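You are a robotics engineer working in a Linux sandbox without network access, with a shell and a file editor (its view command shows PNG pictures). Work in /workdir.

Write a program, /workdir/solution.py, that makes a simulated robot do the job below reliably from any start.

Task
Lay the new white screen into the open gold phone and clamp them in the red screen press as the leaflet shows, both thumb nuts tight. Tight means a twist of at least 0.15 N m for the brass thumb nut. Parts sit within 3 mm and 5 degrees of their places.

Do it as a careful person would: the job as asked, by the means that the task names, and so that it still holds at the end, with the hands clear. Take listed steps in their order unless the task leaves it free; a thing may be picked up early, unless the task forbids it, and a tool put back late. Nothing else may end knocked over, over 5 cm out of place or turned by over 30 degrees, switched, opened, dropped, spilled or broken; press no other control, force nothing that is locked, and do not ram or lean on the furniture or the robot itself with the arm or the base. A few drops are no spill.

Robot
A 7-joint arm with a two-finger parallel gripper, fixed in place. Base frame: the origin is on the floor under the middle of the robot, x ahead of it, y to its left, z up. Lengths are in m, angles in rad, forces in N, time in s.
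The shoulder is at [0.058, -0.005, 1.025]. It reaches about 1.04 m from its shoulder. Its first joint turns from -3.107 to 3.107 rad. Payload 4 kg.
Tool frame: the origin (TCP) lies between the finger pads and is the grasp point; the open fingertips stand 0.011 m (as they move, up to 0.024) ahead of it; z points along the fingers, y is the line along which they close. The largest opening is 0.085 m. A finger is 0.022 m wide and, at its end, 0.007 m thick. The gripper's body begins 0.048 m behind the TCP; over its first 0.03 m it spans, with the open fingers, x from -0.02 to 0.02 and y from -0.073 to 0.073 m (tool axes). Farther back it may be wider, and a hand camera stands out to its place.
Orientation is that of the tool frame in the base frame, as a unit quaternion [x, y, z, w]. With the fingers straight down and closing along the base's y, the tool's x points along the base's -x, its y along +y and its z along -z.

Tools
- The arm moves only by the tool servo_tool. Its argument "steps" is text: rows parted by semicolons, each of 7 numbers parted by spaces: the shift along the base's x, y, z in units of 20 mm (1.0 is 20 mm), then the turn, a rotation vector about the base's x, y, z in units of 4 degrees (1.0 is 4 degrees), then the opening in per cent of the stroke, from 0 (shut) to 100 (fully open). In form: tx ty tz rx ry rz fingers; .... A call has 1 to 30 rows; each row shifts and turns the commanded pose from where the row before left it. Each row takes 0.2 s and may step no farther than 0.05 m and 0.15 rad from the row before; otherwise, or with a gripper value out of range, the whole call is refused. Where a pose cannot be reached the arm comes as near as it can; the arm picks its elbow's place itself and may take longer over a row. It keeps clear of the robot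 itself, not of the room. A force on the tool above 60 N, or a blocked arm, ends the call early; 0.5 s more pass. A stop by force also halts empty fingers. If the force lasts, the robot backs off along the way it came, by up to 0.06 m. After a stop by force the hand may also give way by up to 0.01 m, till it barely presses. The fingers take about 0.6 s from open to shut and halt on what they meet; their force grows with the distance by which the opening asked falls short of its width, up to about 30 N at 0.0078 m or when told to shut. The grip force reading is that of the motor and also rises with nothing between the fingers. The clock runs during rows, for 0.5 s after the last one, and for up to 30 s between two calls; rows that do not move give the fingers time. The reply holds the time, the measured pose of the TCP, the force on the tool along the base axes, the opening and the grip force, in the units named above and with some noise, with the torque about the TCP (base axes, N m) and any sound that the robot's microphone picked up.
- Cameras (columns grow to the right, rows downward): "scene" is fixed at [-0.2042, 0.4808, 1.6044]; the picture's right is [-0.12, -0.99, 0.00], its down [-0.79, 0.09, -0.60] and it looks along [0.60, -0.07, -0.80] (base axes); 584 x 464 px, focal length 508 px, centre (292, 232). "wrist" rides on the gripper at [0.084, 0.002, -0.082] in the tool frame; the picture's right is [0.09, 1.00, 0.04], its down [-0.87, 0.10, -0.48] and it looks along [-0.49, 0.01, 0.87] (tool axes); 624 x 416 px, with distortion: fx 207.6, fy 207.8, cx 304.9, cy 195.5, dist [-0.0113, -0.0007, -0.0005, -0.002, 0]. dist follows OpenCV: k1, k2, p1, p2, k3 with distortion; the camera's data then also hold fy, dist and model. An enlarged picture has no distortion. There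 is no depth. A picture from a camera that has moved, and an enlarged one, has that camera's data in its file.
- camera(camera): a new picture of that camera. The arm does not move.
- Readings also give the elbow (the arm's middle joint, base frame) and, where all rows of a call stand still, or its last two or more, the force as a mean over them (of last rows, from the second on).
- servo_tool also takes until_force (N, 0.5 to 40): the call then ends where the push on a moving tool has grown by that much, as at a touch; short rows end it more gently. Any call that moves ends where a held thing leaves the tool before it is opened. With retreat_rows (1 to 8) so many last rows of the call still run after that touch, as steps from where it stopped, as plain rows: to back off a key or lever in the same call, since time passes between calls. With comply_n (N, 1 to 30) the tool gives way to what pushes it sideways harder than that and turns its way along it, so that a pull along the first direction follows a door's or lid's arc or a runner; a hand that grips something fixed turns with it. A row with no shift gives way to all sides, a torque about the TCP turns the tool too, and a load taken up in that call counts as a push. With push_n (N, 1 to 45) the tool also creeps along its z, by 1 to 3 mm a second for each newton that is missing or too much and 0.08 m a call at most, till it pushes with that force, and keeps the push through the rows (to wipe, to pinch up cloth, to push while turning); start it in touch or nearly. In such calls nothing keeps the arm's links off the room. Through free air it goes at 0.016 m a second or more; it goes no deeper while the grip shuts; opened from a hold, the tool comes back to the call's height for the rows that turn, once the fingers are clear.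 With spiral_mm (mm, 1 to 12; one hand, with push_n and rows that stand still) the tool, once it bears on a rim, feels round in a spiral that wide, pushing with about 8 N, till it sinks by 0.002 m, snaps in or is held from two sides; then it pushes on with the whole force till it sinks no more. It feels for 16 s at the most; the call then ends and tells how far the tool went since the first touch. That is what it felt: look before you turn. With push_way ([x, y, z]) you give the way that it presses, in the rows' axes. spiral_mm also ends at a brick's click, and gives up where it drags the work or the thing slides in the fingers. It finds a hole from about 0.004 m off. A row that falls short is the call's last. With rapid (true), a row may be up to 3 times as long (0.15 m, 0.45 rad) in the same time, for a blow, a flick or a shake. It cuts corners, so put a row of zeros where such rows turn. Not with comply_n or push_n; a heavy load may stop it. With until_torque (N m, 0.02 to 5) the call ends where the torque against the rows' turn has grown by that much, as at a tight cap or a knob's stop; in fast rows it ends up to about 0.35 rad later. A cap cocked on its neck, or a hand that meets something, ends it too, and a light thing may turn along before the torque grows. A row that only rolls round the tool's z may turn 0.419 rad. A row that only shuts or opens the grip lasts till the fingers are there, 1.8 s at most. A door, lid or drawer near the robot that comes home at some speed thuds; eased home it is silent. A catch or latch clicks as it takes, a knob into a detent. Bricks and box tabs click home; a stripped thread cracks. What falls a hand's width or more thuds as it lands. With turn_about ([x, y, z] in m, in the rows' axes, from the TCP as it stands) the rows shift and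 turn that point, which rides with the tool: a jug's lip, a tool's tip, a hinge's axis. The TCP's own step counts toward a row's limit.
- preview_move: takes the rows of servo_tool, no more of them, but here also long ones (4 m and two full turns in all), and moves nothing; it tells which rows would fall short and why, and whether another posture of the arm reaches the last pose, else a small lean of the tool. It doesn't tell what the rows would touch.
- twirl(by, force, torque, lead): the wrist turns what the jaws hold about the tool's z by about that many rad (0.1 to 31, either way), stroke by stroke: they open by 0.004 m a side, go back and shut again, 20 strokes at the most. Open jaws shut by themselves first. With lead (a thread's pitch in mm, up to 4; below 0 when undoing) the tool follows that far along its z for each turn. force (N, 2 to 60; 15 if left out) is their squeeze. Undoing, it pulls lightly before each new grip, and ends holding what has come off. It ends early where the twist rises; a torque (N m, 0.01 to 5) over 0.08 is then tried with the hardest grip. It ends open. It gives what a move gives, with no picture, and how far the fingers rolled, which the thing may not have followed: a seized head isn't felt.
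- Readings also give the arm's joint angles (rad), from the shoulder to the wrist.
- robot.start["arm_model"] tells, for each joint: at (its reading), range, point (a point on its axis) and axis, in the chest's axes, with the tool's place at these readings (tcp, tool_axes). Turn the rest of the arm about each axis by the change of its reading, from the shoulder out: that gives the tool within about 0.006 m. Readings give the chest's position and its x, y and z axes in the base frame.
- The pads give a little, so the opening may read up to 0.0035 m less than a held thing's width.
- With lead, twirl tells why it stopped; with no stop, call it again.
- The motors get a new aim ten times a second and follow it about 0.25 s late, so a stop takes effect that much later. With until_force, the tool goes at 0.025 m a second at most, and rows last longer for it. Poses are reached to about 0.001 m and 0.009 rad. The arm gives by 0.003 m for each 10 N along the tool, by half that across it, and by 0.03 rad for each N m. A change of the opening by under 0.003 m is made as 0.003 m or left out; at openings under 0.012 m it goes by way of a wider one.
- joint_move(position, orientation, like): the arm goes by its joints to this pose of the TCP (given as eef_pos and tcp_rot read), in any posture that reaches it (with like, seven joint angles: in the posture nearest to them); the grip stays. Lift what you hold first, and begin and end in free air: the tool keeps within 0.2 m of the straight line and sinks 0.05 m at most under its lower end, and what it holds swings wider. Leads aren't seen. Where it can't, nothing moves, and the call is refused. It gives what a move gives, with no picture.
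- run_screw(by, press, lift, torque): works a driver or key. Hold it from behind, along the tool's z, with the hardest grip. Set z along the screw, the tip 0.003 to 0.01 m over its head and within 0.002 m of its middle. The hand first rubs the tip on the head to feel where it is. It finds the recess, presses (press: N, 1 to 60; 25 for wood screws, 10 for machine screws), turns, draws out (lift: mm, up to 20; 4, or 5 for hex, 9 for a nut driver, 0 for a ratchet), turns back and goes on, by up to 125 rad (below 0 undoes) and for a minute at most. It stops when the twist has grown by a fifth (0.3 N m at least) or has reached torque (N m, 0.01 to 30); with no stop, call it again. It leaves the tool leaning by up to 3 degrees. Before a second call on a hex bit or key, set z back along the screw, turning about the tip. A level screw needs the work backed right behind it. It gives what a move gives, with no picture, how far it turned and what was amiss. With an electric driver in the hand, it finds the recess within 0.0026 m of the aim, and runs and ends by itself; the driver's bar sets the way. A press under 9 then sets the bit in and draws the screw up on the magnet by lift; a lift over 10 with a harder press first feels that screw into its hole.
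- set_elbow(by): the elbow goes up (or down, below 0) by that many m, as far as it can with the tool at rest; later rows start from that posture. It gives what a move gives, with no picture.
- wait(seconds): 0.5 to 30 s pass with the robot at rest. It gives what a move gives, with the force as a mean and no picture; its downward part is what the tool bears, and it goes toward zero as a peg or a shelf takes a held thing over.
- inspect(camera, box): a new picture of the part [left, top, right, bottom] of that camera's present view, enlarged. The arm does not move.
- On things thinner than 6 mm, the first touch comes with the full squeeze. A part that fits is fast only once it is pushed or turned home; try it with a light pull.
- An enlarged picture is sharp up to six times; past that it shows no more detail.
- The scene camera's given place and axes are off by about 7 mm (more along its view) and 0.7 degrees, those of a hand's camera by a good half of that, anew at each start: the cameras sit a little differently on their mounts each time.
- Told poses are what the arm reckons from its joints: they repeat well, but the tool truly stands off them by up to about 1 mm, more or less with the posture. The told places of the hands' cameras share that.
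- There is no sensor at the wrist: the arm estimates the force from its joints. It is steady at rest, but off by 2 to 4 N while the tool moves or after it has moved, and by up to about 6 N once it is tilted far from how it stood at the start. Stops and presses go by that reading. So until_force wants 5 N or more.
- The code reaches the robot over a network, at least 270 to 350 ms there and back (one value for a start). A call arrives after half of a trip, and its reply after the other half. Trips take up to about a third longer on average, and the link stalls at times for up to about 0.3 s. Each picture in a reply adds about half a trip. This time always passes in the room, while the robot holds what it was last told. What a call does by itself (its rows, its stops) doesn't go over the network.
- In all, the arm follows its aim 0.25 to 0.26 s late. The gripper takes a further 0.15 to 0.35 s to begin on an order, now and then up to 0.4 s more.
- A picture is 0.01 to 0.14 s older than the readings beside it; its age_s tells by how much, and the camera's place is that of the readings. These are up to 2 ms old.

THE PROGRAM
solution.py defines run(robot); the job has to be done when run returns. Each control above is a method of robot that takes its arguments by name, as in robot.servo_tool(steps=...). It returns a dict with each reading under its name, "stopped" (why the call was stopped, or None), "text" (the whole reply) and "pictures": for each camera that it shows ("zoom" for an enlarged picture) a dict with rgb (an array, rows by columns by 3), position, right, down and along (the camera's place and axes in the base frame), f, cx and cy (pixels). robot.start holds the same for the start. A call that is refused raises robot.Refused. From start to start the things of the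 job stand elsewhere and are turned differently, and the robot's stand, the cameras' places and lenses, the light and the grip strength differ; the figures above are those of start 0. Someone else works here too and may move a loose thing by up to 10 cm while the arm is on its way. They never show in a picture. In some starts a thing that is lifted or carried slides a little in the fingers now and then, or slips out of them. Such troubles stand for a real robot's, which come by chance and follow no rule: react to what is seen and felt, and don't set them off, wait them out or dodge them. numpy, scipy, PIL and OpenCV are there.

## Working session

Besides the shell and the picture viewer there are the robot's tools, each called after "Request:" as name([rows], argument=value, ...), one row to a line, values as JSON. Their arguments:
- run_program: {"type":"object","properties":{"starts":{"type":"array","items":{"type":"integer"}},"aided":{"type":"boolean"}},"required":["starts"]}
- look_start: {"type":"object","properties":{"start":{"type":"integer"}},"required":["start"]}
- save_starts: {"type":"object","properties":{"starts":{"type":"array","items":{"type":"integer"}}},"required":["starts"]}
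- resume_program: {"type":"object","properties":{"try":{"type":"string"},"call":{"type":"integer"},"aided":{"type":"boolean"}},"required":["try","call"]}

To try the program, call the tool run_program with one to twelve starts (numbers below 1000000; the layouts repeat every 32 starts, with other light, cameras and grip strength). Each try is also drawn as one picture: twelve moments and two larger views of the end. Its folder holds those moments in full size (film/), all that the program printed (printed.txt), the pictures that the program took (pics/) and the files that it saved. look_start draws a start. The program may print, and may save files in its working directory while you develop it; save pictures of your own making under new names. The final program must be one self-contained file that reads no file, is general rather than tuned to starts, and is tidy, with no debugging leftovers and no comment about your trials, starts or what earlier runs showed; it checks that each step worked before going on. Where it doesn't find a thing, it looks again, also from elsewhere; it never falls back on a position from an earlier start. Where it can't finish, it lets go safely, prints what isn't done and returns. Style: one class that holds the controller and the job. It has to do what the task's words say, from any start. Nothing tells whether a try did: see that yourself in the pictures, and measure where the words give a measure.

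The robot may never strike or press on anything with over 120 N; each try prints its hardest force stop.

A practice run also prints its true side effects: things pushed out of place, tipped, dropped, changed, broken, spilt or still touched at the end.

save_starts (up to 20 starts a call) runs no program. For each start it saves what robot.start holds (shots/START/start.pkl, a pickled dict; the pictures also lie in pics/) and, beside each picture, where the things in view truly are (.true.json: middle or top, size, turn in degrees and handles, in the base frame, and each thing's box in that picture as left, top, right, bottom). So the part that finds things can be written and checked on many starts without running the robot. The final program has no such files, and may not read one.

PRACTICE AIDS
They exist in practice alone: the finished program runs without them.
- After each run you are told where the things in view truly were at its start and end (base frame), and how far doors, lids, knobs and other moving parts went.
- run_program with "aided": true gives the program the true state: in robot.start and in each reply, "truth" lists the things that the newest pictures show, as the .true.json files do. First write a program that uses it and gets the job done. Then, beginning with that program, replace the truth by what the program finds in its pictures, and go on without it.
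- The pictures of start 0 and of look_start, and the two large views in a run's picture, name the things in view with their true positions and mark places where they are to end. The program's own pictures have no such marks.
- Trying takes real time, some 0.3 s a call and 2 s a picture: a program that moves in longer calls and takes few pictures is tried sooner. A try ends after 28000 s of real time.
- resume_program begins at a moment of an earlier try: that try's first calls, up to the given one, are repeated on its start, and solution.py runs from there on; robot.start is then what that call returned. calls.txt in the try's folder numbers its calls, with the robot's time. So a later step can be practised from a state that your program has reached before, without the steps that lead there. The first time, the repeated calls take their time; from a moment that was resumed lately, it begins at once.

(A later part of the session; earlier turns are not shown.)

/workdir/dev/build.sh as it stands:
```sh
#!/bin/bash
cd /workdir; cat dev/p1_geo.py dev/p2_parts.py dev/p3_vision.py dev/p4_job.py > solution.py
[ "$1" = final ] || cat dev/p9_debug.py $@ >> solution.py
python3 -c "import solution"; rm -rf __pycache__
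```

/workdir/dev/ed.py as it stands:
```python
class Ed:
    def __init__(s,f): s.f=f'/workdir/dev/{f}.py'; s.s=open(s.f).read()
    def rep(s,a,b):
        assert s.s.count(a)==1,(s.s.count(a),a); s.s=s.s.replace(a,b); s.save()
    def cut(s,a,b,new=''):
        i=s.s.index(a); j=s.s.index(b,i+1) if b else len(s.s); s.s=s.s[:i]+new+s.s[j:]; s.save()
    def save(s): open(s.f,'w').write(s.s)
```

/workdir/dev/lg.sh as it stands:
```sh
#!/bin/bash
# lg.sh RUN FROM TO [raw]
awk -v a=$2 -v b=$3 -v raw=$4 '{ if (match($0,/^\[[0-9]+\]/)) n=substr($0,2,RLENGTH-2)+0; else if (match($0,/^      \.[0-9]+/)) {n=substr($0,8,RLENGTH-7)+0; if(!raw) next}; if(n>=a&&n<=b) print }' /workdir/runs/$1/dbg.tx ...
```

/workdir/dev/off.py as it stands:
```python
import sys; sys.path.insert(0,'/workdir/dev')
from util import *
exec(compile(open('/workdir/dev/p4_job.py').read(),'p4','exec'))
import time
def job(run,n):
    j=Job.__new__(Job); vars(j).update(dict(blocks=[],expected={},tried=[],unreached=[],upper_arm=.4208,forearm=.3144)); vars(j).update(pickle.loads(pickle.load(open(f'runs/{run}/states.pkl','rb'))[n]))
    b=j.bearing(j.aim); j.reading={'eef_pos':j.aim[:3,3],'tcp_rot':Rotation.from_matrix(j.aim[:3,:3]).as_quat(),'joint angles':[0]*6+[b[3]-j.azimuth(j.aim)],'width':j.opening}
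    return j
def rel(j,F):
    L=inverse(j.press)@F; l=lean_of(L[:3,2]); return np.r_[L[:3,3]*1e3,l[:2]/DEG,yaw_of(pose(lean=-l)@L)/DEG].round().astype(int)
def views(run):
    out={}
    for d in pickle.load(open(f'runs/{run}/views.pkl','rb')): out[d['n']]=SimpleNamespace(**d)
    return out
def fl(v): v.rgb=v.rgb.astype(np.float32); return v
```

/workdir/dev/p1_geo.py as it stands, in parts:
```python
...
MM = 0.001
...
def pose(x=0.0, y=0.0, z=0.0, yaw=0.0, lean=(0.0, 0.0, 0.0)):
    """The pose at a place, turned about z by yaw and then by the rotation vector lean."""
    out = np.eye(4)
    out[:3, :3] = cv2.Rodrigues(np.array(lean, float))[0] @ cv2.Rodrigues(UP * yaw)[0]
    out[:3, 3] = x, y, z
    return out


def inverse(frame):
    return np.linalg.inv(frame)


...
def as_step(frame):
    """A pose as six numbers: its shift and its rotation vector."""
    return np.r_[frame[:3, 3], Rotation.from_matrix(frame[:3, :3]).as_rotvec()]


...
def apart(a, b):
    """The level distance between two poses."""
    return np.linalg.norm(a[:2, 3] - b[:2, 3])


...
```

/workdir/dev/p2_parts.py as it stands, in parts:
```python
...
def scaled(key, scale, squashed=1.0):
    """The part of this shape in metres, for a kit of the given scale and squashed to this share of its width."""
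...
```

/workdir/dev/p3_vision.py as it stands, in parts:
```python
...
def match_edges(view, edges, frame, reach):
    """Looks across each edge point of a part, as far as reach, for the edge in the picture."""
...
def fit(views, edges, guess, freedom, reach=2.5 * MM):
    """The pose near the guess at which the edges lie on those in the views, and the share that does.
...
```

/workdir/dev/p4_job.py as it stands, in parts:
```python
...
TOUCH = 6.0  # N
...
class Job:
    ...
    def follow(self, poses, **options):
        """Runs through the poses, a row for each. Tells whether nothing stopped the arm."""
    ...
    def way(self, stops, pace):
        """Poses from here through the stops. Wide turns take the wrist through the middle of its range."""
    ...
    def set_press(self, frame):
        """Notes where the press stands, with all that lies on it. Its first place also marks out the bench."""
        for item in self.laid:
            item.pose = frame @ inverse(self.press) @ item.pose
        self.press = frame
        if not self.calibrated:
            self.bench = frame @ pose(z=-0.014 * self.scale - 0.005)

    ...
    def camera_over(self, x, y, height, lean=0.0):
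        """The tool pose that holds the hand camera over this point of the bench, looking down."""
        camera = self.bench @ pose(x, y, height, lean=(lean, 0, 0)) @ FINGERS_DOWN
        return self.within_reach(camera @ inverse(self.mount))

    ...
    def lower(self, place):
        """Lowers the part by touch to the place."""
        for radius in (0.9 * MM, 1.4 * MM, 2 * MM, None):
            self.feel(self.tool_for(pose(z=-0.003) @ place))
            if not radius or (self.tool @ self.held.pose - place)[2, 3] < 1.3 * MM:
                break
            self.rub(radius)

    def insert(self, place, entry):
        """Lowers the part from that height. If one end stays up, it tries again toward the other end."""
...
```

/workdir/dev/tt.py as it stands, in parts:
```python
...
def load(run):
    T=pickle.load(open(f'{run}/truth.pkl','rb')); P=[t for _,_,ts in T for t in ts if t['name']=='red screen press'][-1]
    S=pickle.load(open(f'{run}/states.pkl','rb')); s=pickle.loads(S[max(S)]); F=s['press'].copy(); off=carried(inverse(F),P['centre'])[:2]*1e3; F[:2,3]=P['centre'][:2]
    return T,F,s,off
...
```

```bash
cd /workdir; dev/lg.sh 040_start36 26 200 | cut -c1-110; grep check_press runs/040_start36/dbg.txt | sed 's/  */ /g' | head -12
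```

```text
[26] measure_press [array([403.1, 212.4])] [ -2.4 -0.6 -10.2 0.5 -0.2 -0.3] [493.6 342.1 788.7] -43.08 0.9015
[26] -- lay_next mould
[32] survey ('mould', 0) 
 phone [241.6 -33. 0.9 0.1 -0. 96.2] q1.00 
 mould [-156.6 -28.3 4.3 -0.3 0.9 90.4] q1.00 
 screen [-338.6 -26.3 -2.1 -0.6 -0. 114. ] q1.00 
 plate [-244.4 -27.4 2.1 -1.2 -0.8 81.5] q1.00 
 pad [173.3 -36.4 2.9 -0.2 0.4 96.9] q0.99 
 bar [ 23.6 -83.8 2.4 -1. -0.9 13.1] q0.95 
 washer [352.7 8.8 -0.9 5.8 -6. -0.1] q0.94 
 nut [ 358.2 -122.1 -6.1 42.2 6.2 32.8] q0.92 
 washer [306.9 7.5 4.8 3.1 -1.3 -0. ] q0.90 
 nut [ 313.9 88.1 -5.7 -1.7 0.2 -148.7] q0.83
[34] measure mould [-158. -27.6 3.6 0. -0.1 90. ] q1.00
[36] measure mould [-158. -28.3 3.5 0.1 -0.1 90. ] q1.00
[42] measure_held mould [-0.2 0.1 9. 0.1 -0.4 0.1] q0.99 w55.9/56.1
[44] measure_held mould [1. 0.1 8.9 0.1 0.2 0.1] q0.98 w55.9/56.1
[46] measure_held mould [0.7 0.2 9. 0.2 0.1 0.1] q0.98 w55.9/56.1
[51] feel [-0. -0.3 10. 0.1 -0.2 -0.1] False [-2.9, -2.3, 6.6]
[52] measure_held mould [ 0.1 0.4 9.2 0.4 -0.2 0.2] q0.90 w55.9/56.1
[55] measure mould [-0.5 -0.1 10. -0.1 -0. -0. ] q0.95
[55] -- lay_next phone
[57] measure phone [241.5 -32.2 1. 0.2 0.1 96.1] q1.00
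[59] measure phone [241.6 -32.4 0.8 0.1 -0.1 96.1] q0.98
[65] measure_held phone [ 0. 0.1 4.9 -0.2 0. 0.1] q0.98 w51.2/51.6
[68] measure_held phone [ 0.1 -0. 5.2 -0.2 0. 0.2] q1.00 w51.2/51.6
[73] feel [-0.3 0.3 12.8 -0. -0.2 -0.2] False [-3.1, 1.5, 5.8]
[74] measure_held phone [ 0.4 -0. 5.4 -0.2 0.3 0.1] q0.99 w51.2/51.6
[77] measure phone [-0. 0. 12.8 0.1 -0.1 -0.3] q0.98
[77] -- lay_next screen
[79] measure screen [-338.8 -25.9 -3.1 0.1 -0.1 113.9] q0.94
[81] measure screen [-338.9 -26. -3.3 0. 0. 113.9] q0.93
[87] measure_held screen [ 8.6 0.1 3.8 -0.4 -0.1 0.1] q0.89 w48.4/48.3
[89] measure_held screen [ 8.8 0.1 4. -0.2 0. 0.1] q0.88 w48.4/48.3
[93] feel [ -0.2 0.6 16.4 0.1 -0.2 -179.9] False [-1.6, 0.0, 3.6]
[94] measure_held screen [ 8.8 0.1 3.6 -0.2 -0.1 -0. ] q0.99 w48.4/48.3
[97] measure screen [-0.8 0.8 14.6 1.6 -0.2 0.8] q0.89
[102] stroke [ -0.8 0.8 14.9 0. 0. -179.2] by [ 0.7 -0.8 0. ]
[103] measure screen [ 0.2 -0.8 13.5 0.1 -0.6 -180. ] q0.99
[103] -- lay_next pad
[104] > | None
[106] measure pad [172.6 -35.6 1.3 -1.1 -0. 96.8] q0.99
[108] measure pad [172.6 -36.3 1.6 -0.1 -0.2 96.8] q0.83
[113] measure_held pad [ 0.6 -0. 7.6 0.1 -0.8 0.1] q0.86 w41.1/41.1
[115] measure_held pad [ 0.4 0.4 7.7 -0.1 -0.7 0.2] q0.99 w41.1/41.1
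[120] feel [-0.7 0.5 21.3 0.2 0.4 0.4] False [-0.7, -0.4, 5.1]
[121] measure_held pad [ 0.3 0.2 8.3 -0.2 -1.5 0.1] q1.00 w41.1/41.1
[124] measure pad [ -1.3 0.3 21.6 0.1 -0. -179.7] q1.00
[124] -- lay_next plate
[126] measure plate [-244. -27.7 -0.1 0.2 -0.1 81.6] q1.00
[128] measure plate [-243.9 -27.5 0.1 0.2 0. 81.6] q1.00
[134] measure_held plate [-0.2 -0. 6.1 -0.1 -0.1 -0.2] q1.00 w53.3/53.2
[136] measure_held plate [-0.4 0.1 6.7 -0.5 0.2 -0.1] q0.95 w53.3/53.2
[141] feel [ 0.1 -0.4 27. 0.2 -0. 0.2] False [-0.8, -0.2, 6.5]
[142] measure_held plate [-0.5 0.3 6.2 -0. 0.2 -0.1] q1.00 w53.3/53.2
[145] measure plate [ 0.1 -0.9 27.2 0.1 -0.2 0.2] q1.00
[145] -- lay_next bar
[147] measure bar [ 23.7 -84.2 2.7 0.1 -0.9 13.1] q1.00
[149] measure bar [ 23.5 -84.1 2.4 0.6 -0.6 13. ] q1.00
[155] measure_held bar [-0.2 0.4 5.9 0.4 0.4 0. ] q0.99 w22.9/22.7
[157] measure_held bar [-0.1 0.1 5.3 0.1 0.9 0.1] q0.94 w22.9/22.7
[159] measure_held bar [ 0.1 0.1 5.2 -0. 0.9 0.1] q0.93 w22.9/22.7
[163] feel [ 0.1 -0.1 57. 0.1 -0.3 -0.1] False [1.3, 0.2, 0.3]
[164] measure_held bar [-0.1 0.4 5.5 -0.3 1.1 0.1] q1.00 w22.9/22.7
[166] feel [ 0. 0.1 33.9 0.4 0.2 0.3] False [0.4, -0.1, 5.5]
[169] measure bar [ 0.2 -0.4 33.7 0.1 0.3 0.3] q0.99
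[169] -- lay_next washer
[171] measure washer [353.4 9.1 0.4 0.8 -0.4 -0.1] q1.00
[173] measure washer [353.7 9.2 0.2 0.6 -0.3 -0.1] q1.00
[179] measure_held washer [ 0.4 0.2 4.3 -0.3 0.1 -45. ] q1.00 w20.3/20.8
[182] measure_held washer [ 0.4 0.2 4.2 -0.2 0.1 -45. ] q1.00 w20.3/20.8
[187] feel [-77.9 0.4 62.8 0.2 0. 30.1] True [-1.3, 0.0, 0.5]
[188] rub [-78.2 1.4 61. 0.4 0.1 30.1] [1.5, 2.0, 0.2]
[189] feel [-78. 1.5 55.7 0.3 0.1 30.1] False [0.7, 2.4, 2.7]
[190] measure_held washer [ 0.4 0.1 3.9 -0.2 -0.1 -45. ] q1.00 w20.3/20.8
[193] feel [-77.7 1. 39.6 0. -0. 29.8] False [2.2, 3.2, 3.1]
[196] measure washer [-77.8 1.1 39.7 -0.2 0.6 -0. ] q1.00
[196] -- lay_next washer
[198] measure washer [308. 10.4 0.3 0.4 -0.2 -0. ] q1.00
[200] measure washer [308.5 10.7 -0. 0.4 -0.2 43.1] q1.00
[48] check_press [-0.1 0.3 -0. ] d0.3 [1.0, 1.0] 
[70] check_press [0.1 0.3 0. ] d0.3 [1.0, 1.0] 
[91] check_press [-0. -0.1 0. ] d0.1 [1.0, 1.0] 
[117] check_press [ 0.2 0.1 -0. ] d0.2 [1.0, 1.0] 
[138] check_press [ 0.2 0.3 -0. ] d0.3 [1.0, 0.85] 
[161] check_press [ 0.2 0.3 -0. ] d0.3 [0.46, 1.0] 
[184] check_press [-0.2 -1.3 0. ] d1.4 [1.0, 0.96] MOVED
[210] check_press [ 0.1 1.5 -0. ] d1.5 [0.76, 1.0] MOVED
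[233] check_press [-0.1 0.7 0. ] d0.6 [1.0, 1.0] 
[265] check_press [ 0.1 -0.3 -0.1] d0.4 [1.0, 0.98] 
[275] check_press [-0.1 -0.3 -0. ] d0.3 [1.0, 1.0] 
[283] check_press [-0.5 0.1 -0. ] d0.5 [1.0, 1.0] 
```

```bash
cd /workdir; cat dev/tt.py dev/bias.py dev/show.py
```

```text
import sys; sys.path.insert(0,'/workdir/dev')
from util import *
np.set_printoptions(precision=1)
NAMES=dict(mould='silicone',phone='gold phone',screen='white screen',pad='foam pad',plate='pressure plate',bar='cross bar',washer='washer',nut='thumb nut')
def load(run):
    T=pickle.load(open(f'{run}/truth.pkl','rb')); P=[t for _,_,ts in T for t in ts if t['name']=='red screen press'][-1]
    S=pickle.load(open(f'{run}/states.pkl','rb')); s=pickle.loads(S[max(S)]); F=s['press'].copy(); off=carried(inverse(F),P['centre'])[:2]*1e3; F[:2,3]=P['centre'][:2]
    return T,F,s,off
if __name__=='__main__':
  for run in sorted(glob.glob(f'runs/{sys.argv[1]}')):
    T,F,s,off=load(run); print(run,'true press in my frame',off,'k',round(s['scale'],3))
    for kind in sys.argv[2:] or NAMES:
        last=None; out=[]
        for n,_,ts in T:
            for t in ts:
                if NAMES[kind] in t['name']:
                    p=carried(inverse(F),t['centre'])*1e3
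                    if np.hypot(*p[:2])<8 and t['centre']!=last: out.append(f"{n}:{p}"); last=t['centre']
        print('  ',kind,*out[-5:])
import sys; sys.path.insert(0,'/workdir/dev')
from tt import *
np.set_printoptions(precision=2)
D={}
for run in sorted(glob.glob(f'runs/{sys.argv[1]}')):
    T,F,s,off=load(run); T={n:ts for n,_,ts in T}
    for d in pickle.load(open(f'{run}/views.pkl','rb')):
        if len(d['fits'])!=1 or d['n'] not in T: continue
        kind,P=d['fits'][0]
        if kind=='press': continue
        if sys.argv[2:]:
            if kind not in sys.argv[2:]: continue
            v=SimpleNamespace(**d); v.rgb=v.rgb.astype(np.float32); w=scaled(kind,v.scale).size[1]
            g=sighting([v],scaled(kind,v.scale,d['w']/w if kind=='pad' and d['w']<w else 1),P); P=g.pose; q=g.share
        else: q=0
        part=scaled(kind,d['scale']); c=carried(P,[0,0,-part.size[2]/2])
        ts=[t for t in T[d['n']] if NAMES[kind] in t['name'] and np.linalg.norm(t['centre']-c)<.006]
        if not ts: continue
        e=(c-ts[0]['centre'])@P[:3,:3]*1e3; cam=np.sign(carried(inverse(P),d['pose'][:3,3])[0])
        st='held' if d['w']<part.size[1]+.002 else 'laid' if apart(P,d['press'])<.01 else 'loose'
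        D.setdefault((kind,st),[]).append([e[0],e[0]*cam,e[1],e[2],P[2,0]*cam/DEG*(ts[0]['tilt']<2),q])
for k in sorted(D): a=np.array(D[k]); print(k,len(a),'x, x toward cam, y, z',a.mean(0),a.std(0))
import sys; sys.path.insert(0,'/workdir/dev')
from util import *
ims=[]
for a in sys.argv[1:]:
    if 'start' in a: V=pickle.load(open(glob.glob(f'runs/{a}/views.pkl')[-1],'rb')); continue
    for d in V:
        if str(d['n'])!=a: continue
        v=SimpleNamespace(**d); v.rgb=v.rgb.astype(np.float32); im=overlay(v,None,None)
        for kind,F in d['fits'] if 'raw' not in sys.argv else []:
            uv=(project(v,carried(F,showing(v,scaled(kind,v.scale).edges,F)[:,:3]))+.5)*2-.5
            for p in uv: cv2.circle(im,tuple(int(x) for x in np.clip(p*16,-1e6,1e6)),28,(255,0,255),-1,cv2.LINE_AA,4)
        cv2.putText(im,str(d['n']),(10,40),0,1.3,(255,255,0),3); ims.append(im)
mont(ims,n=min(len(ims),2 if len(ims) in(2,4) else 3),size=(936,621) if len(ims)==1 else (624,414) if len(ims) in(2,4) else (500,332))
```

```bash
cd /workdir; python3 - <<'E'
import pickle
T=pickle.load(open('runs/040_start36/truth.pkl','rb'))
for name in ('red screen press','silicone','gold phone','white screen','foam pad','pressure plate','cross bar'):
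    last=None; out=[]
    for n,_,ts in T:
        for t in ts:
            if name in t['name'] and abs(t['centre'][0]-.493)<.01 and t['centre']!=last: out.append(f"{n}:{[round(x*1e3) for x in t['centre']]}"); last=t['centre']
    print(name,*out)
print([t for t in T[-1][2] if 'plate' in t['name']][:1])
E
dev/lg.sh 040_start36 136 169 raw | grep -v 'inspect' | cut -c1-130
```

```text
red screen press 1:[494, 342, 810] 193:[493, 342, 810] 237:[494, 342, 810]
silicone 43:[493, 341, 820] 44:[493, 341, 821] 45:[494, 342, 820] 49:[493, 342, 801] 50:[493, 342, 793] 51:[493, 342, 794] 53:[493, 342, 793] 72:[494, 342, 793] 73:[493, 342, 793] 74:[494, 342, 793] 75:[493, 342, 793]
gold phone 66:[493, 343, 825] 71:[493, 342, 804] 72:[493, 343, 798] 73:[493, 342, 798] 337:[493, 342, 797] 358:[492, 342, 797] 365:[493, 342, 797]
white screen 88:[494, 343, 827] 92:[494, 342, 811] 93:[494, 343, 803] 95:[493, 343, 801] 99:[494, 343, 801] 101:[493, 342, 801] 102:[493, 341, 801] 119:[493, 342, 801] 141:[492, 342, 801] 192:[492, 341, 801] 214:[492, 342, 801] 344:[492, 342, 800]
foam pad 114:[493, 343, 832] 116:[493, 342, 832] 118:[493, 342, 812] 119:[494, 342, 806] 120:[493, 343, 806] 141:[492, 343, 805] 143:[492, 343, 806] 165:[492, 343, 805] 167:[492, 343, 806] 193:[492, 343, 805] 194:[492, 343, 806] 216:[492, 343, 805] 217:[492, 343, 806] 337:[492, 343, 805]
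pressure plate 135:[494, 342, 839] 137:[494, 342, 838] 139:[494, 341, 819] 140:[494, 342, 812] 141:[494, 341, 811] 142:[494, 342, 811] 143:[493, 341, 812] 166:[493, 341, 811] 167:[493, 341, 812] 216:[492, 340, 812] 237:[492, 341, 812] 309:[492, 340, 812] 337:[492, 341, 812] 358:[492, 340, 812] 365:[492, 341, 812]
cross bar 156:[493, 342, 864] 158:[494, 342, 865] 162:[493, 342, 853] 163:[493, 342, 842] 164:[494, 342, 842] 165:[494, 343, 819] 166:[493, 342, 818] 167:[493, 342, 819] 214:[494, 342, 821] 216:[493, 342, 821] 217:[493, 342, 819] 237:[493, 343, 819] 309:[493, 342, 819] 316:[493, 343, 819] 323:[493, 342, 819] 344:[493, 342, 818]
[{'name': 'silver pressure plate', 'centre': [0.492, 0.341, 0.812], 'size': [0.116, 0.053, 0.006], 'yaw': 137.0, 'tilt': 0, 'foot_top_z': [0.809, 0.815]}]
[136] measure_held plate [-0.4 0.1 6.7 -0.5 0.2 -0.1] q0.95 w53.3/53.2
 .137 t332.1 p[493.9 341.8 856.5] F[-0.9, -1.1, -0.2] w53.3 g38.0
 .139 t334.8 p[493.9 341.3 836.4] F[-2.3, 0.1, 0.0] w53.3 g37.9
 .140 {'until_force': 6.0} t337.1 p[494.6 341.7 829.8] F[-1.3, 0.1, 2.8] w53.3 g38.3
 .141 {'until_force': 6.0} t338.4 p[493.5 341.3 829.5] F[-0.8, -0.2, 6.5] w53.3 g38.5
[141] feel [ 0.1 -0.4 27. 0.2 -0. 0.2] False [-0.8, -0.2, 6.5]
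[142] measure_held plate [-0.5 0.3 6.2 -0. 0.2 -0.1] q1.00 w53.3/53.2
 .143 t341.4 p[493.3 341.2 830. ] F[-1.3, 0.2, 0.9] w65.3 g0.1
 .144 t343.8 p[493.2 341.3 851.3] F[-0.7, -1.6, -0.9] w65.3 g0.1
[145] measure plate [ 0.1 -0.9 27.2 0.1 -0.2 0.2] q1.00
[145] -- lay_next bar
 .146 t347.6 p[452.9 267.1 869. ] F[-0.3, 0.3, -0.3] w46.3 g0.1
[147] measure bar [ 23.7 -84.2 2.7 0.1 -0.9 13.1] q1.00
 .148 t351.0 p[452.3 264.9 831.3] F[-1.5, -0.7, 0.4] w46.3 g0.1
[149] measure bar [ 23.5 -84.1 2.4 0.6 -0.6 13. ] q1.00
 .150 t353.8 p[452.3 264.2 819.6] F[-1.9, -1.7, 0.6] w29.1 g0.1
 .151 {'until_force': 6.0} t355.9 p[453. 264.5 808.8] F[-1.3, -0.2, 0.8] w29.1 g0.0
 .152 t357.6 p[453. 264.4 808.8] F[-1.2, -0.3, 0.8] w23.1 g0.0
 .153 t359.2 p[453. 264.5 808.8] F[-1.3, 0.1, 0.8] w22.9 g37.5
 .154 t361.3 p[453.3 263.9 826.8] F[-1.1, 0.9, -1.5] w22.9 g37.3
[155] measure_held bar [-0.2 0.4 5.9 0.4 0.4 0. ] q0.99 w22.9/22.7
 .156 t366.6 p[493.3 341.7 887.1] F[-1.0, 0.1, -1.1] w22.9 g36.8
[157] measure_held bar [-0.1 0.1 5.3 0.1 0.9 0.1] q0.94 w22.9/22.7
 .158 t369.0 p[493.4 342.4 887.9] F[-0.6, -1.5, -0.4] w22.9 g37.6
[159] measure_held bar [ 0.1 0.1 5.2 -0. 0.9 0.1] q0.93 w22.9/22.7
 .160 t371.4 p[493.4 342.5 887.9] F[-0.6, -1.5, -0.5] w22.9 g37.4
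 .162 t374.3 p[493. 342.6 875.8] F[1.7, -1.8, 1.2] w22.9 g38.2
 .163 {'until_force': 6.0} t376.4 p[493.1 342.3 864.6] F[1.3, 0.2, 0.3] w22.9 g37.1
[163] feel [ 0.1 -0.1 57. 0.1 -0.3 -0.1] False [1.3, 0.2, 0.3]
[164] measure_held bar [-0.1 0.4 5.5 -0.3 1.1 0.1] q1.00 w22.9/22.7
 .165 {'until_force': 6.0} t380.9 p[493.6 342.8 841.4] F[0.2, -0.4, 3.8] w22.9 g37.8
 .166 {'until_force': 6.0} t382.3 p[493.1 341.9 841.2] F[0.4, -0.1, 5.5] w22.9 g37.3
[166] feel [ 0. 0.1 33.9 0.4 0.2 0.3] False [0.4, -0.1, 5.5]
 .167 t383.9 p[492.8 341.6 838.9] F[0.1, -0.9, 2.2] w34.8 g0.0
 .168 t386.2 p[491.9 342.1 864. ] F[-0.7, -1.7, 0.6] w34.8 g0.1
[169] measure bar [ 0.2 -0.4 33.7 0.1 0.3 0.3] q0.99
[169] -- lay_next washer
```

```bash
cd /workdir; dev/lg.sh 040_start36 182 220 raw | grep -v 'inspect' | cut -c1-130; python3 dev/show.py 040_start36 184 210
```

```text
[182] measure_held washer [ 0.4 0.2 4.2 -0.2 0.1 -45. ] q1.00 w20.3/20.8
 .183 t420.8 p[436.5 395.3 886.2] F[-1.0, -0.1, -2.9] w20.3 g44.0
 .185 t423.4 p[435.3 394.1 874.3] F[-1.1, -0.1, -1.1] w20.3 g43.8
 .186 {'until_force': 6.0} t425.3 p[435.5 394.3 871.6] F[-1.6, -0.7, 0.3] w20.3 g44.0
 .187 {'until_force': 6.0} t427.0 p[435.6 394.2 871.5] F[-1.3, 0.0, 0.5] w20.3 g43.8
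[187] feel [-77.9 0.4 62.8 0.2 0. 30.1] True [-1.3, 0.0, 0.5]
 .188 t430.9 p[436.1 395.1 869.7] F[1.5, 2.0, 0.2] w20.3 g43.7
[188] rub [-78.2 1.4 61. 0.4 0.1 30.1] [1.5, 2.0, 0.2]
 .189 {'until_force': 6.0} t432.5 p[436.3 395. 864.4] F[0.7, 2.4, 2.7] w20.3 g43.7
[189] feel [-78. 1.5 55.7 0.3 0.1 30.1] False [0.7, 2.4, 2.7]
[190] measure_held washer [ 0.4 0.1 3.9 -0.2 -0.1 -45. ] q1.00 w20.3/20.8
 .191 {'until_force': 6.0} t434.8 p[436.3 395. 859.9] F[1.2, 2.3, 0.6] w20.3 g44.1
 .192 {'until_force': 6.0} t437.7 p[436.2 394.8 848.8] F[1.0, 1.9, 0.4] w20.3 g44.3
 .193 {'until_force': 8.0} t439.0 p[436.2 394.8 848.7] F[2.2, 3.2, 3.1] w20.3 g43.9
[193] feel [-77.7 1. 39.6 0. -0. 29.8] False [2.2, 3.2, 3.1]
 .194 t441.1 p[436.1 394.8 848.6] F[-2.0, -0.7, 0.8] w32.8 g0.0
 .195 t443.4 p[433.4 392.5 870.7] F[-0.5, -1.1, -1.4] w32.8 g0.0
[196] measure washer [-77.8 1.1 39.7 -0.2 0.6 -0. ] q1.00
[196] -- lay_next washer
 .197 t450.1 p[718.4 135.9 873.2] F[-2.6, 0.5, 1.0] w44.7 g0.0
[198] measure washer [308. 10.4 0.3 0.4 -0.2 -0. ] q1.00
 .199 t453.9 p[724.7 138.2 830.9] F[-1.3, 0.6, 0.3] w44.7 g0.2
[200] measure washer [308.5 10.7 -0. 0.4 -0.2 43.1] q1.00
 .201 t457.7 p[725.2 138.1 817. ] F[-1.3, 0.8, 0.2] w28.1 g0.0
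 .202 {'until_force': 6.0} t459.6 p[725.2 137.8 808.4] F[-1.7, 0.4, 1.2] w28.1 g0.0
 .203 t461.0 p[725.1 137.8 808.3] F[-2.0, 0.2, 1.0] w22.1 g0.0
 .204 t462.7 p[725.1 137.8 808.3] F[-2.0, 0.2, 1.1] w20.0 g43.3
 .205 t464.7 p[724.9 138.1 826.2] F[-0.9, 0.8, -1.1] w20.0 g43.9
[206] measure_held washer [ -0.4 -0.1 4.2 0.8 0.6 -14.8] q0.98 w20.0/20.8
 .207 t470.4 p[549.8 288.4 886.3] F[-1.8, -0.5, -0.7] w20.0 g43.2
[208] measure_held washer [ -0.2 0.1 4.6 0.9 0.6 -14.8] q1.00 w20.0/20.8
 .209 t472.9 p[549.8 288.4 886.3] F[-1.9, -0.6, -0.7] w20.0 g43.8
 .211 t475.6 p[550.5 289.4 873.8] F[-1.5, -2.1, 1.5] w20.0 g43.6
 .212 {'until_force': 6.0} t477.7 p[550.8 288.7 863.5] F[-1.3, -0.4, 0.8] w20.0 g43.2
[212] feel [78.5 -0.2 55.2 -0. 0.3 44.8] False [-1.3, -0.4, 0.8]
[213] measure_held washer [ -0.6 0.1 4.2 0.7 0.3 -14.8] q0.93 w20.0/20.8
 .214 {'until_force': 6.0} t481.5 p[551.3 289.5 847.3] F[-2.3, -0.4, -0.7] w19.5 g43.3
 .215 {'until_force': 6.0} t482.7 p[551. 289.2 847.3] F[-1.4, 0.0, 3.1] w19.5 g43.5
[215] feel [78.1 -0.2 38.6 -0. -0.3 45. ] False [-1.4, 0.0, 3.1]
 .216 t484.4 p[550.9 289.2 846.1] F[-0.9, 0.1, 1.5] w32.5 g0.1
 .217 t486.7 p[550.3 289.2 870.1] F[0.0, 1.5, -3.3] w32.5 g0.1
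[218] measure washer [77.3 0.5 40.2 0.6 -0.1 0. ] q1.00
[218] -- lay_next nut
 .219 t494.2 p[660.4 -14.1 857.1] F[-1.0, -0.7, 0.0] w49.7 g0.1
[220] measure nut [ 357.9 -123.2 -2.9 36. 8. 1.9] q1.00
```

View /workdir/v/a.png

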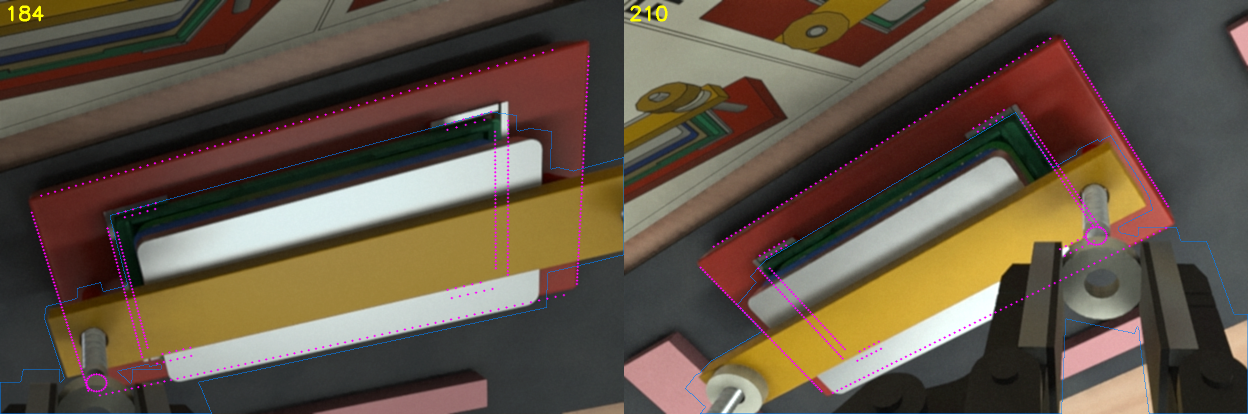

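```bash
cd /workdir; cat > dev/t6.py <<'E'
from off import *
np.set_printoptions(precision=2,suppress=True,linewidth=200)
def shares(v,part,F): return [fit([v],part.outline[part.outline[:,a]!=0],F,[.001]*6,MM)[1] for a in (3,4)]
def sh2(v,part,F):
    out=[]
    for a in (3,4):
        m=match_edges(v,part.outline[part.outline[:,a]!=0],F,.8*MM); out.append(0 if not m else np.mean(m.weight>.2))
    return out
A=[]
for run in sorted(glob.glob('runs/040*')+glob.glob('runs/033*')+glob.glob('runs/036*')):
    V=pickle.load(open(f'{run}/views.pkl','rb')); P0=None
    for d in V:
        if [k for k,_ in d['fits']]!=['press']: continue
        v=fl(SimpleNamespace(**d)); part=scaled('press',v.scale); P0=v.press if P0 is None else P0
        F,_=fit([v],part.outline,P0,(0.01,0.01,1e-6,1e-6,1e-6,0.05),5*MM)
        r=[as_step(inverse(P0)@F)[:2]*1e3]
        G,q=fit([v],part.outline,P0,(0.01,0.01,1e-6,1e-6,1e-6,0.05),1*MM)
        r+=[as_step(inverse(P0)@G)[:2]*1e3,shares(v,part,G)]
        for dx,dy in ((2,0),(-2,0),(0,2),(0,-2)):
            G,q=fit([v],part.outline,P0@pose(dx*MM,dy*MM),(0.01,0.01,1e-6,1e-6,1e-6,0.05),1*MM)
            r+=[[apart(G,P0)*1e3,min(shares(v,part,G))]]
        A.append(np.concatenate(r))
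        if np.hypot(*r[0])>.7 or min(r[2])<.6: print(run[5:],d['n'],A[-1])
A=np.array(A); print(len(A)); print(np.percentile(A,[0,5,50,95,100],axis=0))
E
python3 dev/t6.py
```

```text
033_start14 191 [0.06 0.11 0.06 0.11 0.39 1.   2.   0.   2.   0.   2.   0.   2.   0.  ]
033_start4 128 [0.17 0.03 0.17 0.02 1.   0.52 2.   0.   2.   0.   2.01 0.   2.01 0.  ]
033_start4 148 [-0.08 -0.05 -0.08 -0.05  0.39  1.    2.    0.    2.    0.    2.    0.    2.    0.  ]
033_start4 212 [0.13 0.84 0.12 0.84 1.   1.   0.85 1.   2.17 0.   0.85 1.   2.   0.  ]
036_start19 388 [-0.35  0.06 -0.35  0.06  1.    0.42  2.    0.    2.    0.    2.03  0.    2.03  0.  ]
036_start19 486 [-1.05  0.1  -1.07  0.1   1.    1.    2.    0.    1.07  1.    2.27  0.    1.41  0.97]
036_start19 763 [-0.65  0.34 -0.64  0.34  0.95  1.    2.03  0.    0.72  0.95  0.72  0.95  2.2   0.94]
036_start19 877 [-0.4   0.6  -0.41  0.61  1.    1.    2.09  0.    2.09  0.    0.73  1.    1.95  0.98]
036_start19 933 [-0.48  0.64 -0.49  0.64  1.    1.    2.1   0.    0.81  1.    0.81  1.    1.96  0.98]
040_start21 172 [0.07 0.31 0.07 0.31 0.81 0.29 2.04 0.   2.05 0.   2.   0.   2.   0.  ]
040_start21 193 [0.15 0.38 0.15 0.38 0.41 1.   2.04 0.   2.04 0.   0.41 0.41 2.01 0.  ]
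040_start21 215 [0.36 0.69 0.45 0.69 1.   0.98 2.12 0.   2.12 0.   0.82 0.98 1.31 0.98]
040_start21 259 [0.49 0.57 0.58 0.57 1.   0.98 0.82 0.98 2.08 0.   0.72 0.98 1.24 0.98]
040_start21 290 [ 0.37 -0.07  0.37 -0.06  0.44  1.    2.    0.    2.    0.    2.03  0.    2.03  0.  ]
040_start21 306 [0.22 0.05 0.22 0.06 0.49 1.   2.   0.   2.   0.   2.01 0.   2.01 0.  ]
040_start21 314 [-0.52  0.83 -0.52  0.83  1.    1.    2.61  1.    2.17  0.    0.98  1.    2.07  0.  ]
040_start21 322 [0.24 0.12 0.25 0.13 0.51 1.   2.   0.   2.   0.   2.01 0.   2.01 0.  ]
040_start21 330 [-0.52  0.56 -0.52  0.56  1.    1.    2.57  1.    0.77  1.    0.77  1.    2.07  0.  ]
040_start21 338 [-0.5   0.66 -0.5   0.67  1.    1.    2.64  1.    2.11  0.    0.83  1.    2.06  0.  ]
040_start21 345 [ 0.17 -0.08  0.18 -0.07  0.51  1.    2.    0.    2.    0.    2.01  0.    2.01  0.  ]
040_start21 352 [-0.36  0.85 -0.36  0.85  1.    1.    2.86  1.    2.17  0.    0.93  1.    2.03  0.  ]
040_start21 359 [0.39 0.   0.39 0.01 0.44 1.   0.39 0.44 2.   0.   2.04 0.   2.04 0.  ]
040_start21 366 [-0.38  0.59 -0.38  0.59  1.    1.    2.74  1.    2.08  0.    0.7   1.    2.04  0.  ]
040_start21 373 [ 0.21 -0.04  0.21 -0.04  0.44  1.    2.    0.    2.    0.    2.01  0.    2.01  0.  ]
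040_start31 153 [-0.17  0.31 -0.17  0.31  0.41  1.    2.02  0.    2.02  0.    2.01  0.    2.01  0.  ]
040_start31 257 [-0.56  0.46 -0.56  0.46  1.    1.    2.24  1.    2.05  1.    2.08  0.    2.08  0.  ]
040_start36 161 [0.19 0.26 0.19 0.25 0.46 1.   2.02 0.   2.02 0.   2.01 0.   2.01 0.  ]
040_start36 184 [-0.18 -1.34 -0.18  0.89  1.    1.    2.19  0.    2.19  0.    0.91  1.    1.35  0.96]
040_start36 233 [-0.12  0.87 -0.11  0.87  1.    1.    2.18  0.    2.18  0.    0.88  1.    2.01  0.  ]
95
[[-1.05 -1.34 -1.07 -0.17  0.39  0.29  0.07  0.    0.07  0.    0.07  0.    0.07  0.  ]
 [-0.53 -0.13 -0.54 -0.11  0.44  0.78  0.12  0.    0.12  0.    0.23  0.    0.14  0.  ]
 [-0.09  0.16 -0.09  0.17  1.    1.    2.01  0.    2.    0.    2.    0.    2.    0.  ]
 [ 0.36  0.68  0.37  0.73  1.    1.    2.75  1.    2.13  1.    2.07  1.    2.08  1.  ]
 [ 0.49  0.87  0.58  0.89  1.    1.    2.9   1.    2.19  1.    2.84  1.    2.44  1.  ]]
```

```bash
cd /workdir; python3 - <<'E'
import sys; sys.path.insert(0,'dev')
from ed import Ed
e=Ed('p4_job')
e.cut("        frame, _ = fit([view], part.outline, self.press, (0.01","    def camera_over(","""        for reach in (1 * MM, 5 * MM):
            frame, _ = fit([view], part.outline, self.press, (0.01, 0.01, 1e-6, 1e-6, 1e-6, 0.05), reach)
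            share = min(fit([view], part.outline[part.outline[:, axis] != 0], frame, [MM] * 6, MM)[1] for axis in (3, 4))
            if share > 0.25:
                if apart(frame @ inverse(self.press) @ place, place) > 1.5 * MM:
                    self.set_press(frame)
                return
        if share < 0.1:
            self.press_known = False
            raise RuntimeError('the press has been moved')

""")
e.rep("""        stop = None
        for force in TOUCH + np.array([0, 0, 2, 4]):
            if self.follow(self.way([goal], 2 * MM), until_force=float(force)):
                return False
""","""        line, stop = (goal - self.aim)[:3, 3], None
        for force in TOUCH + np.array([0, 0, 2, 4]):
            if self.follow(self.way([goal], 2 * MM), until_force=float(force)):
                return False
            self.aim = pose(*line * ((self.tool - goal)[:3, 3] @ line) / (line @ line)) @ goal
""")
e.rep("""            self.lower(place)
        else:
            # The fingertips""","""            # A washer is not pressed down, as that would tip the bar.
            self.lower(pose(z=0.003) @ place if part.kind == 'washer' else place)
        else:
            # The fingertips""")
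E
grep -n "commanded pose now" runs/0[0-2]*/dbg.txt | head -2 | cut -c1-400; grep -h "  > " runs/040*/dbg.txt runs/036*/dbg.txt runs/037*/dbg.txt | sed 's/^\[[0-9]*\]//; s/[-0-9.]\+/#/g' | sort | uniq -c | sort -rn | cut -c1-300
```

```text
runs/007_start0/dbg.txt:7:[11]    > stopped in row 16: the force on the tool changed by as much as was asked; the commanded pose now lies on the row's line, as far along as the tool got | stopped in row 16: the force on the tool changed by as much as was asked; the commanded pose now lies on the row's line, as far along as the tool got
runs/007_start0/dbg.txt:10:[13]    > stopped in row 6: the force on the tool changed by as much as was asked; the commanded pose now lies on the row's line, as far along as the tool got | stopped in row 6: the force on the tool changed by as much as was asked; the commanded pose now lies on the row's line, as far along as the tool got
     22     > mean force: [#, #, #] / fingers rolled: # / strokes: # | None
     12     > mean force: [#, #, #] / fingers rolled: # / strokes: # / stopped: the twist at the wrist rose to the torque asked for | the twist at the wrist rose to the torque asked for
      6     >  | None
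      2     > stopped in row #: the held thing left the tool; the commanded pose is now the measured one | 
      2     > mean force: [#, #, #] / stopped in row #: the held thing left the tool; the commanded pose is now the measured one | 
```

```bash
cd /workdir; dev/build.sh
```

```text
(no output)
```

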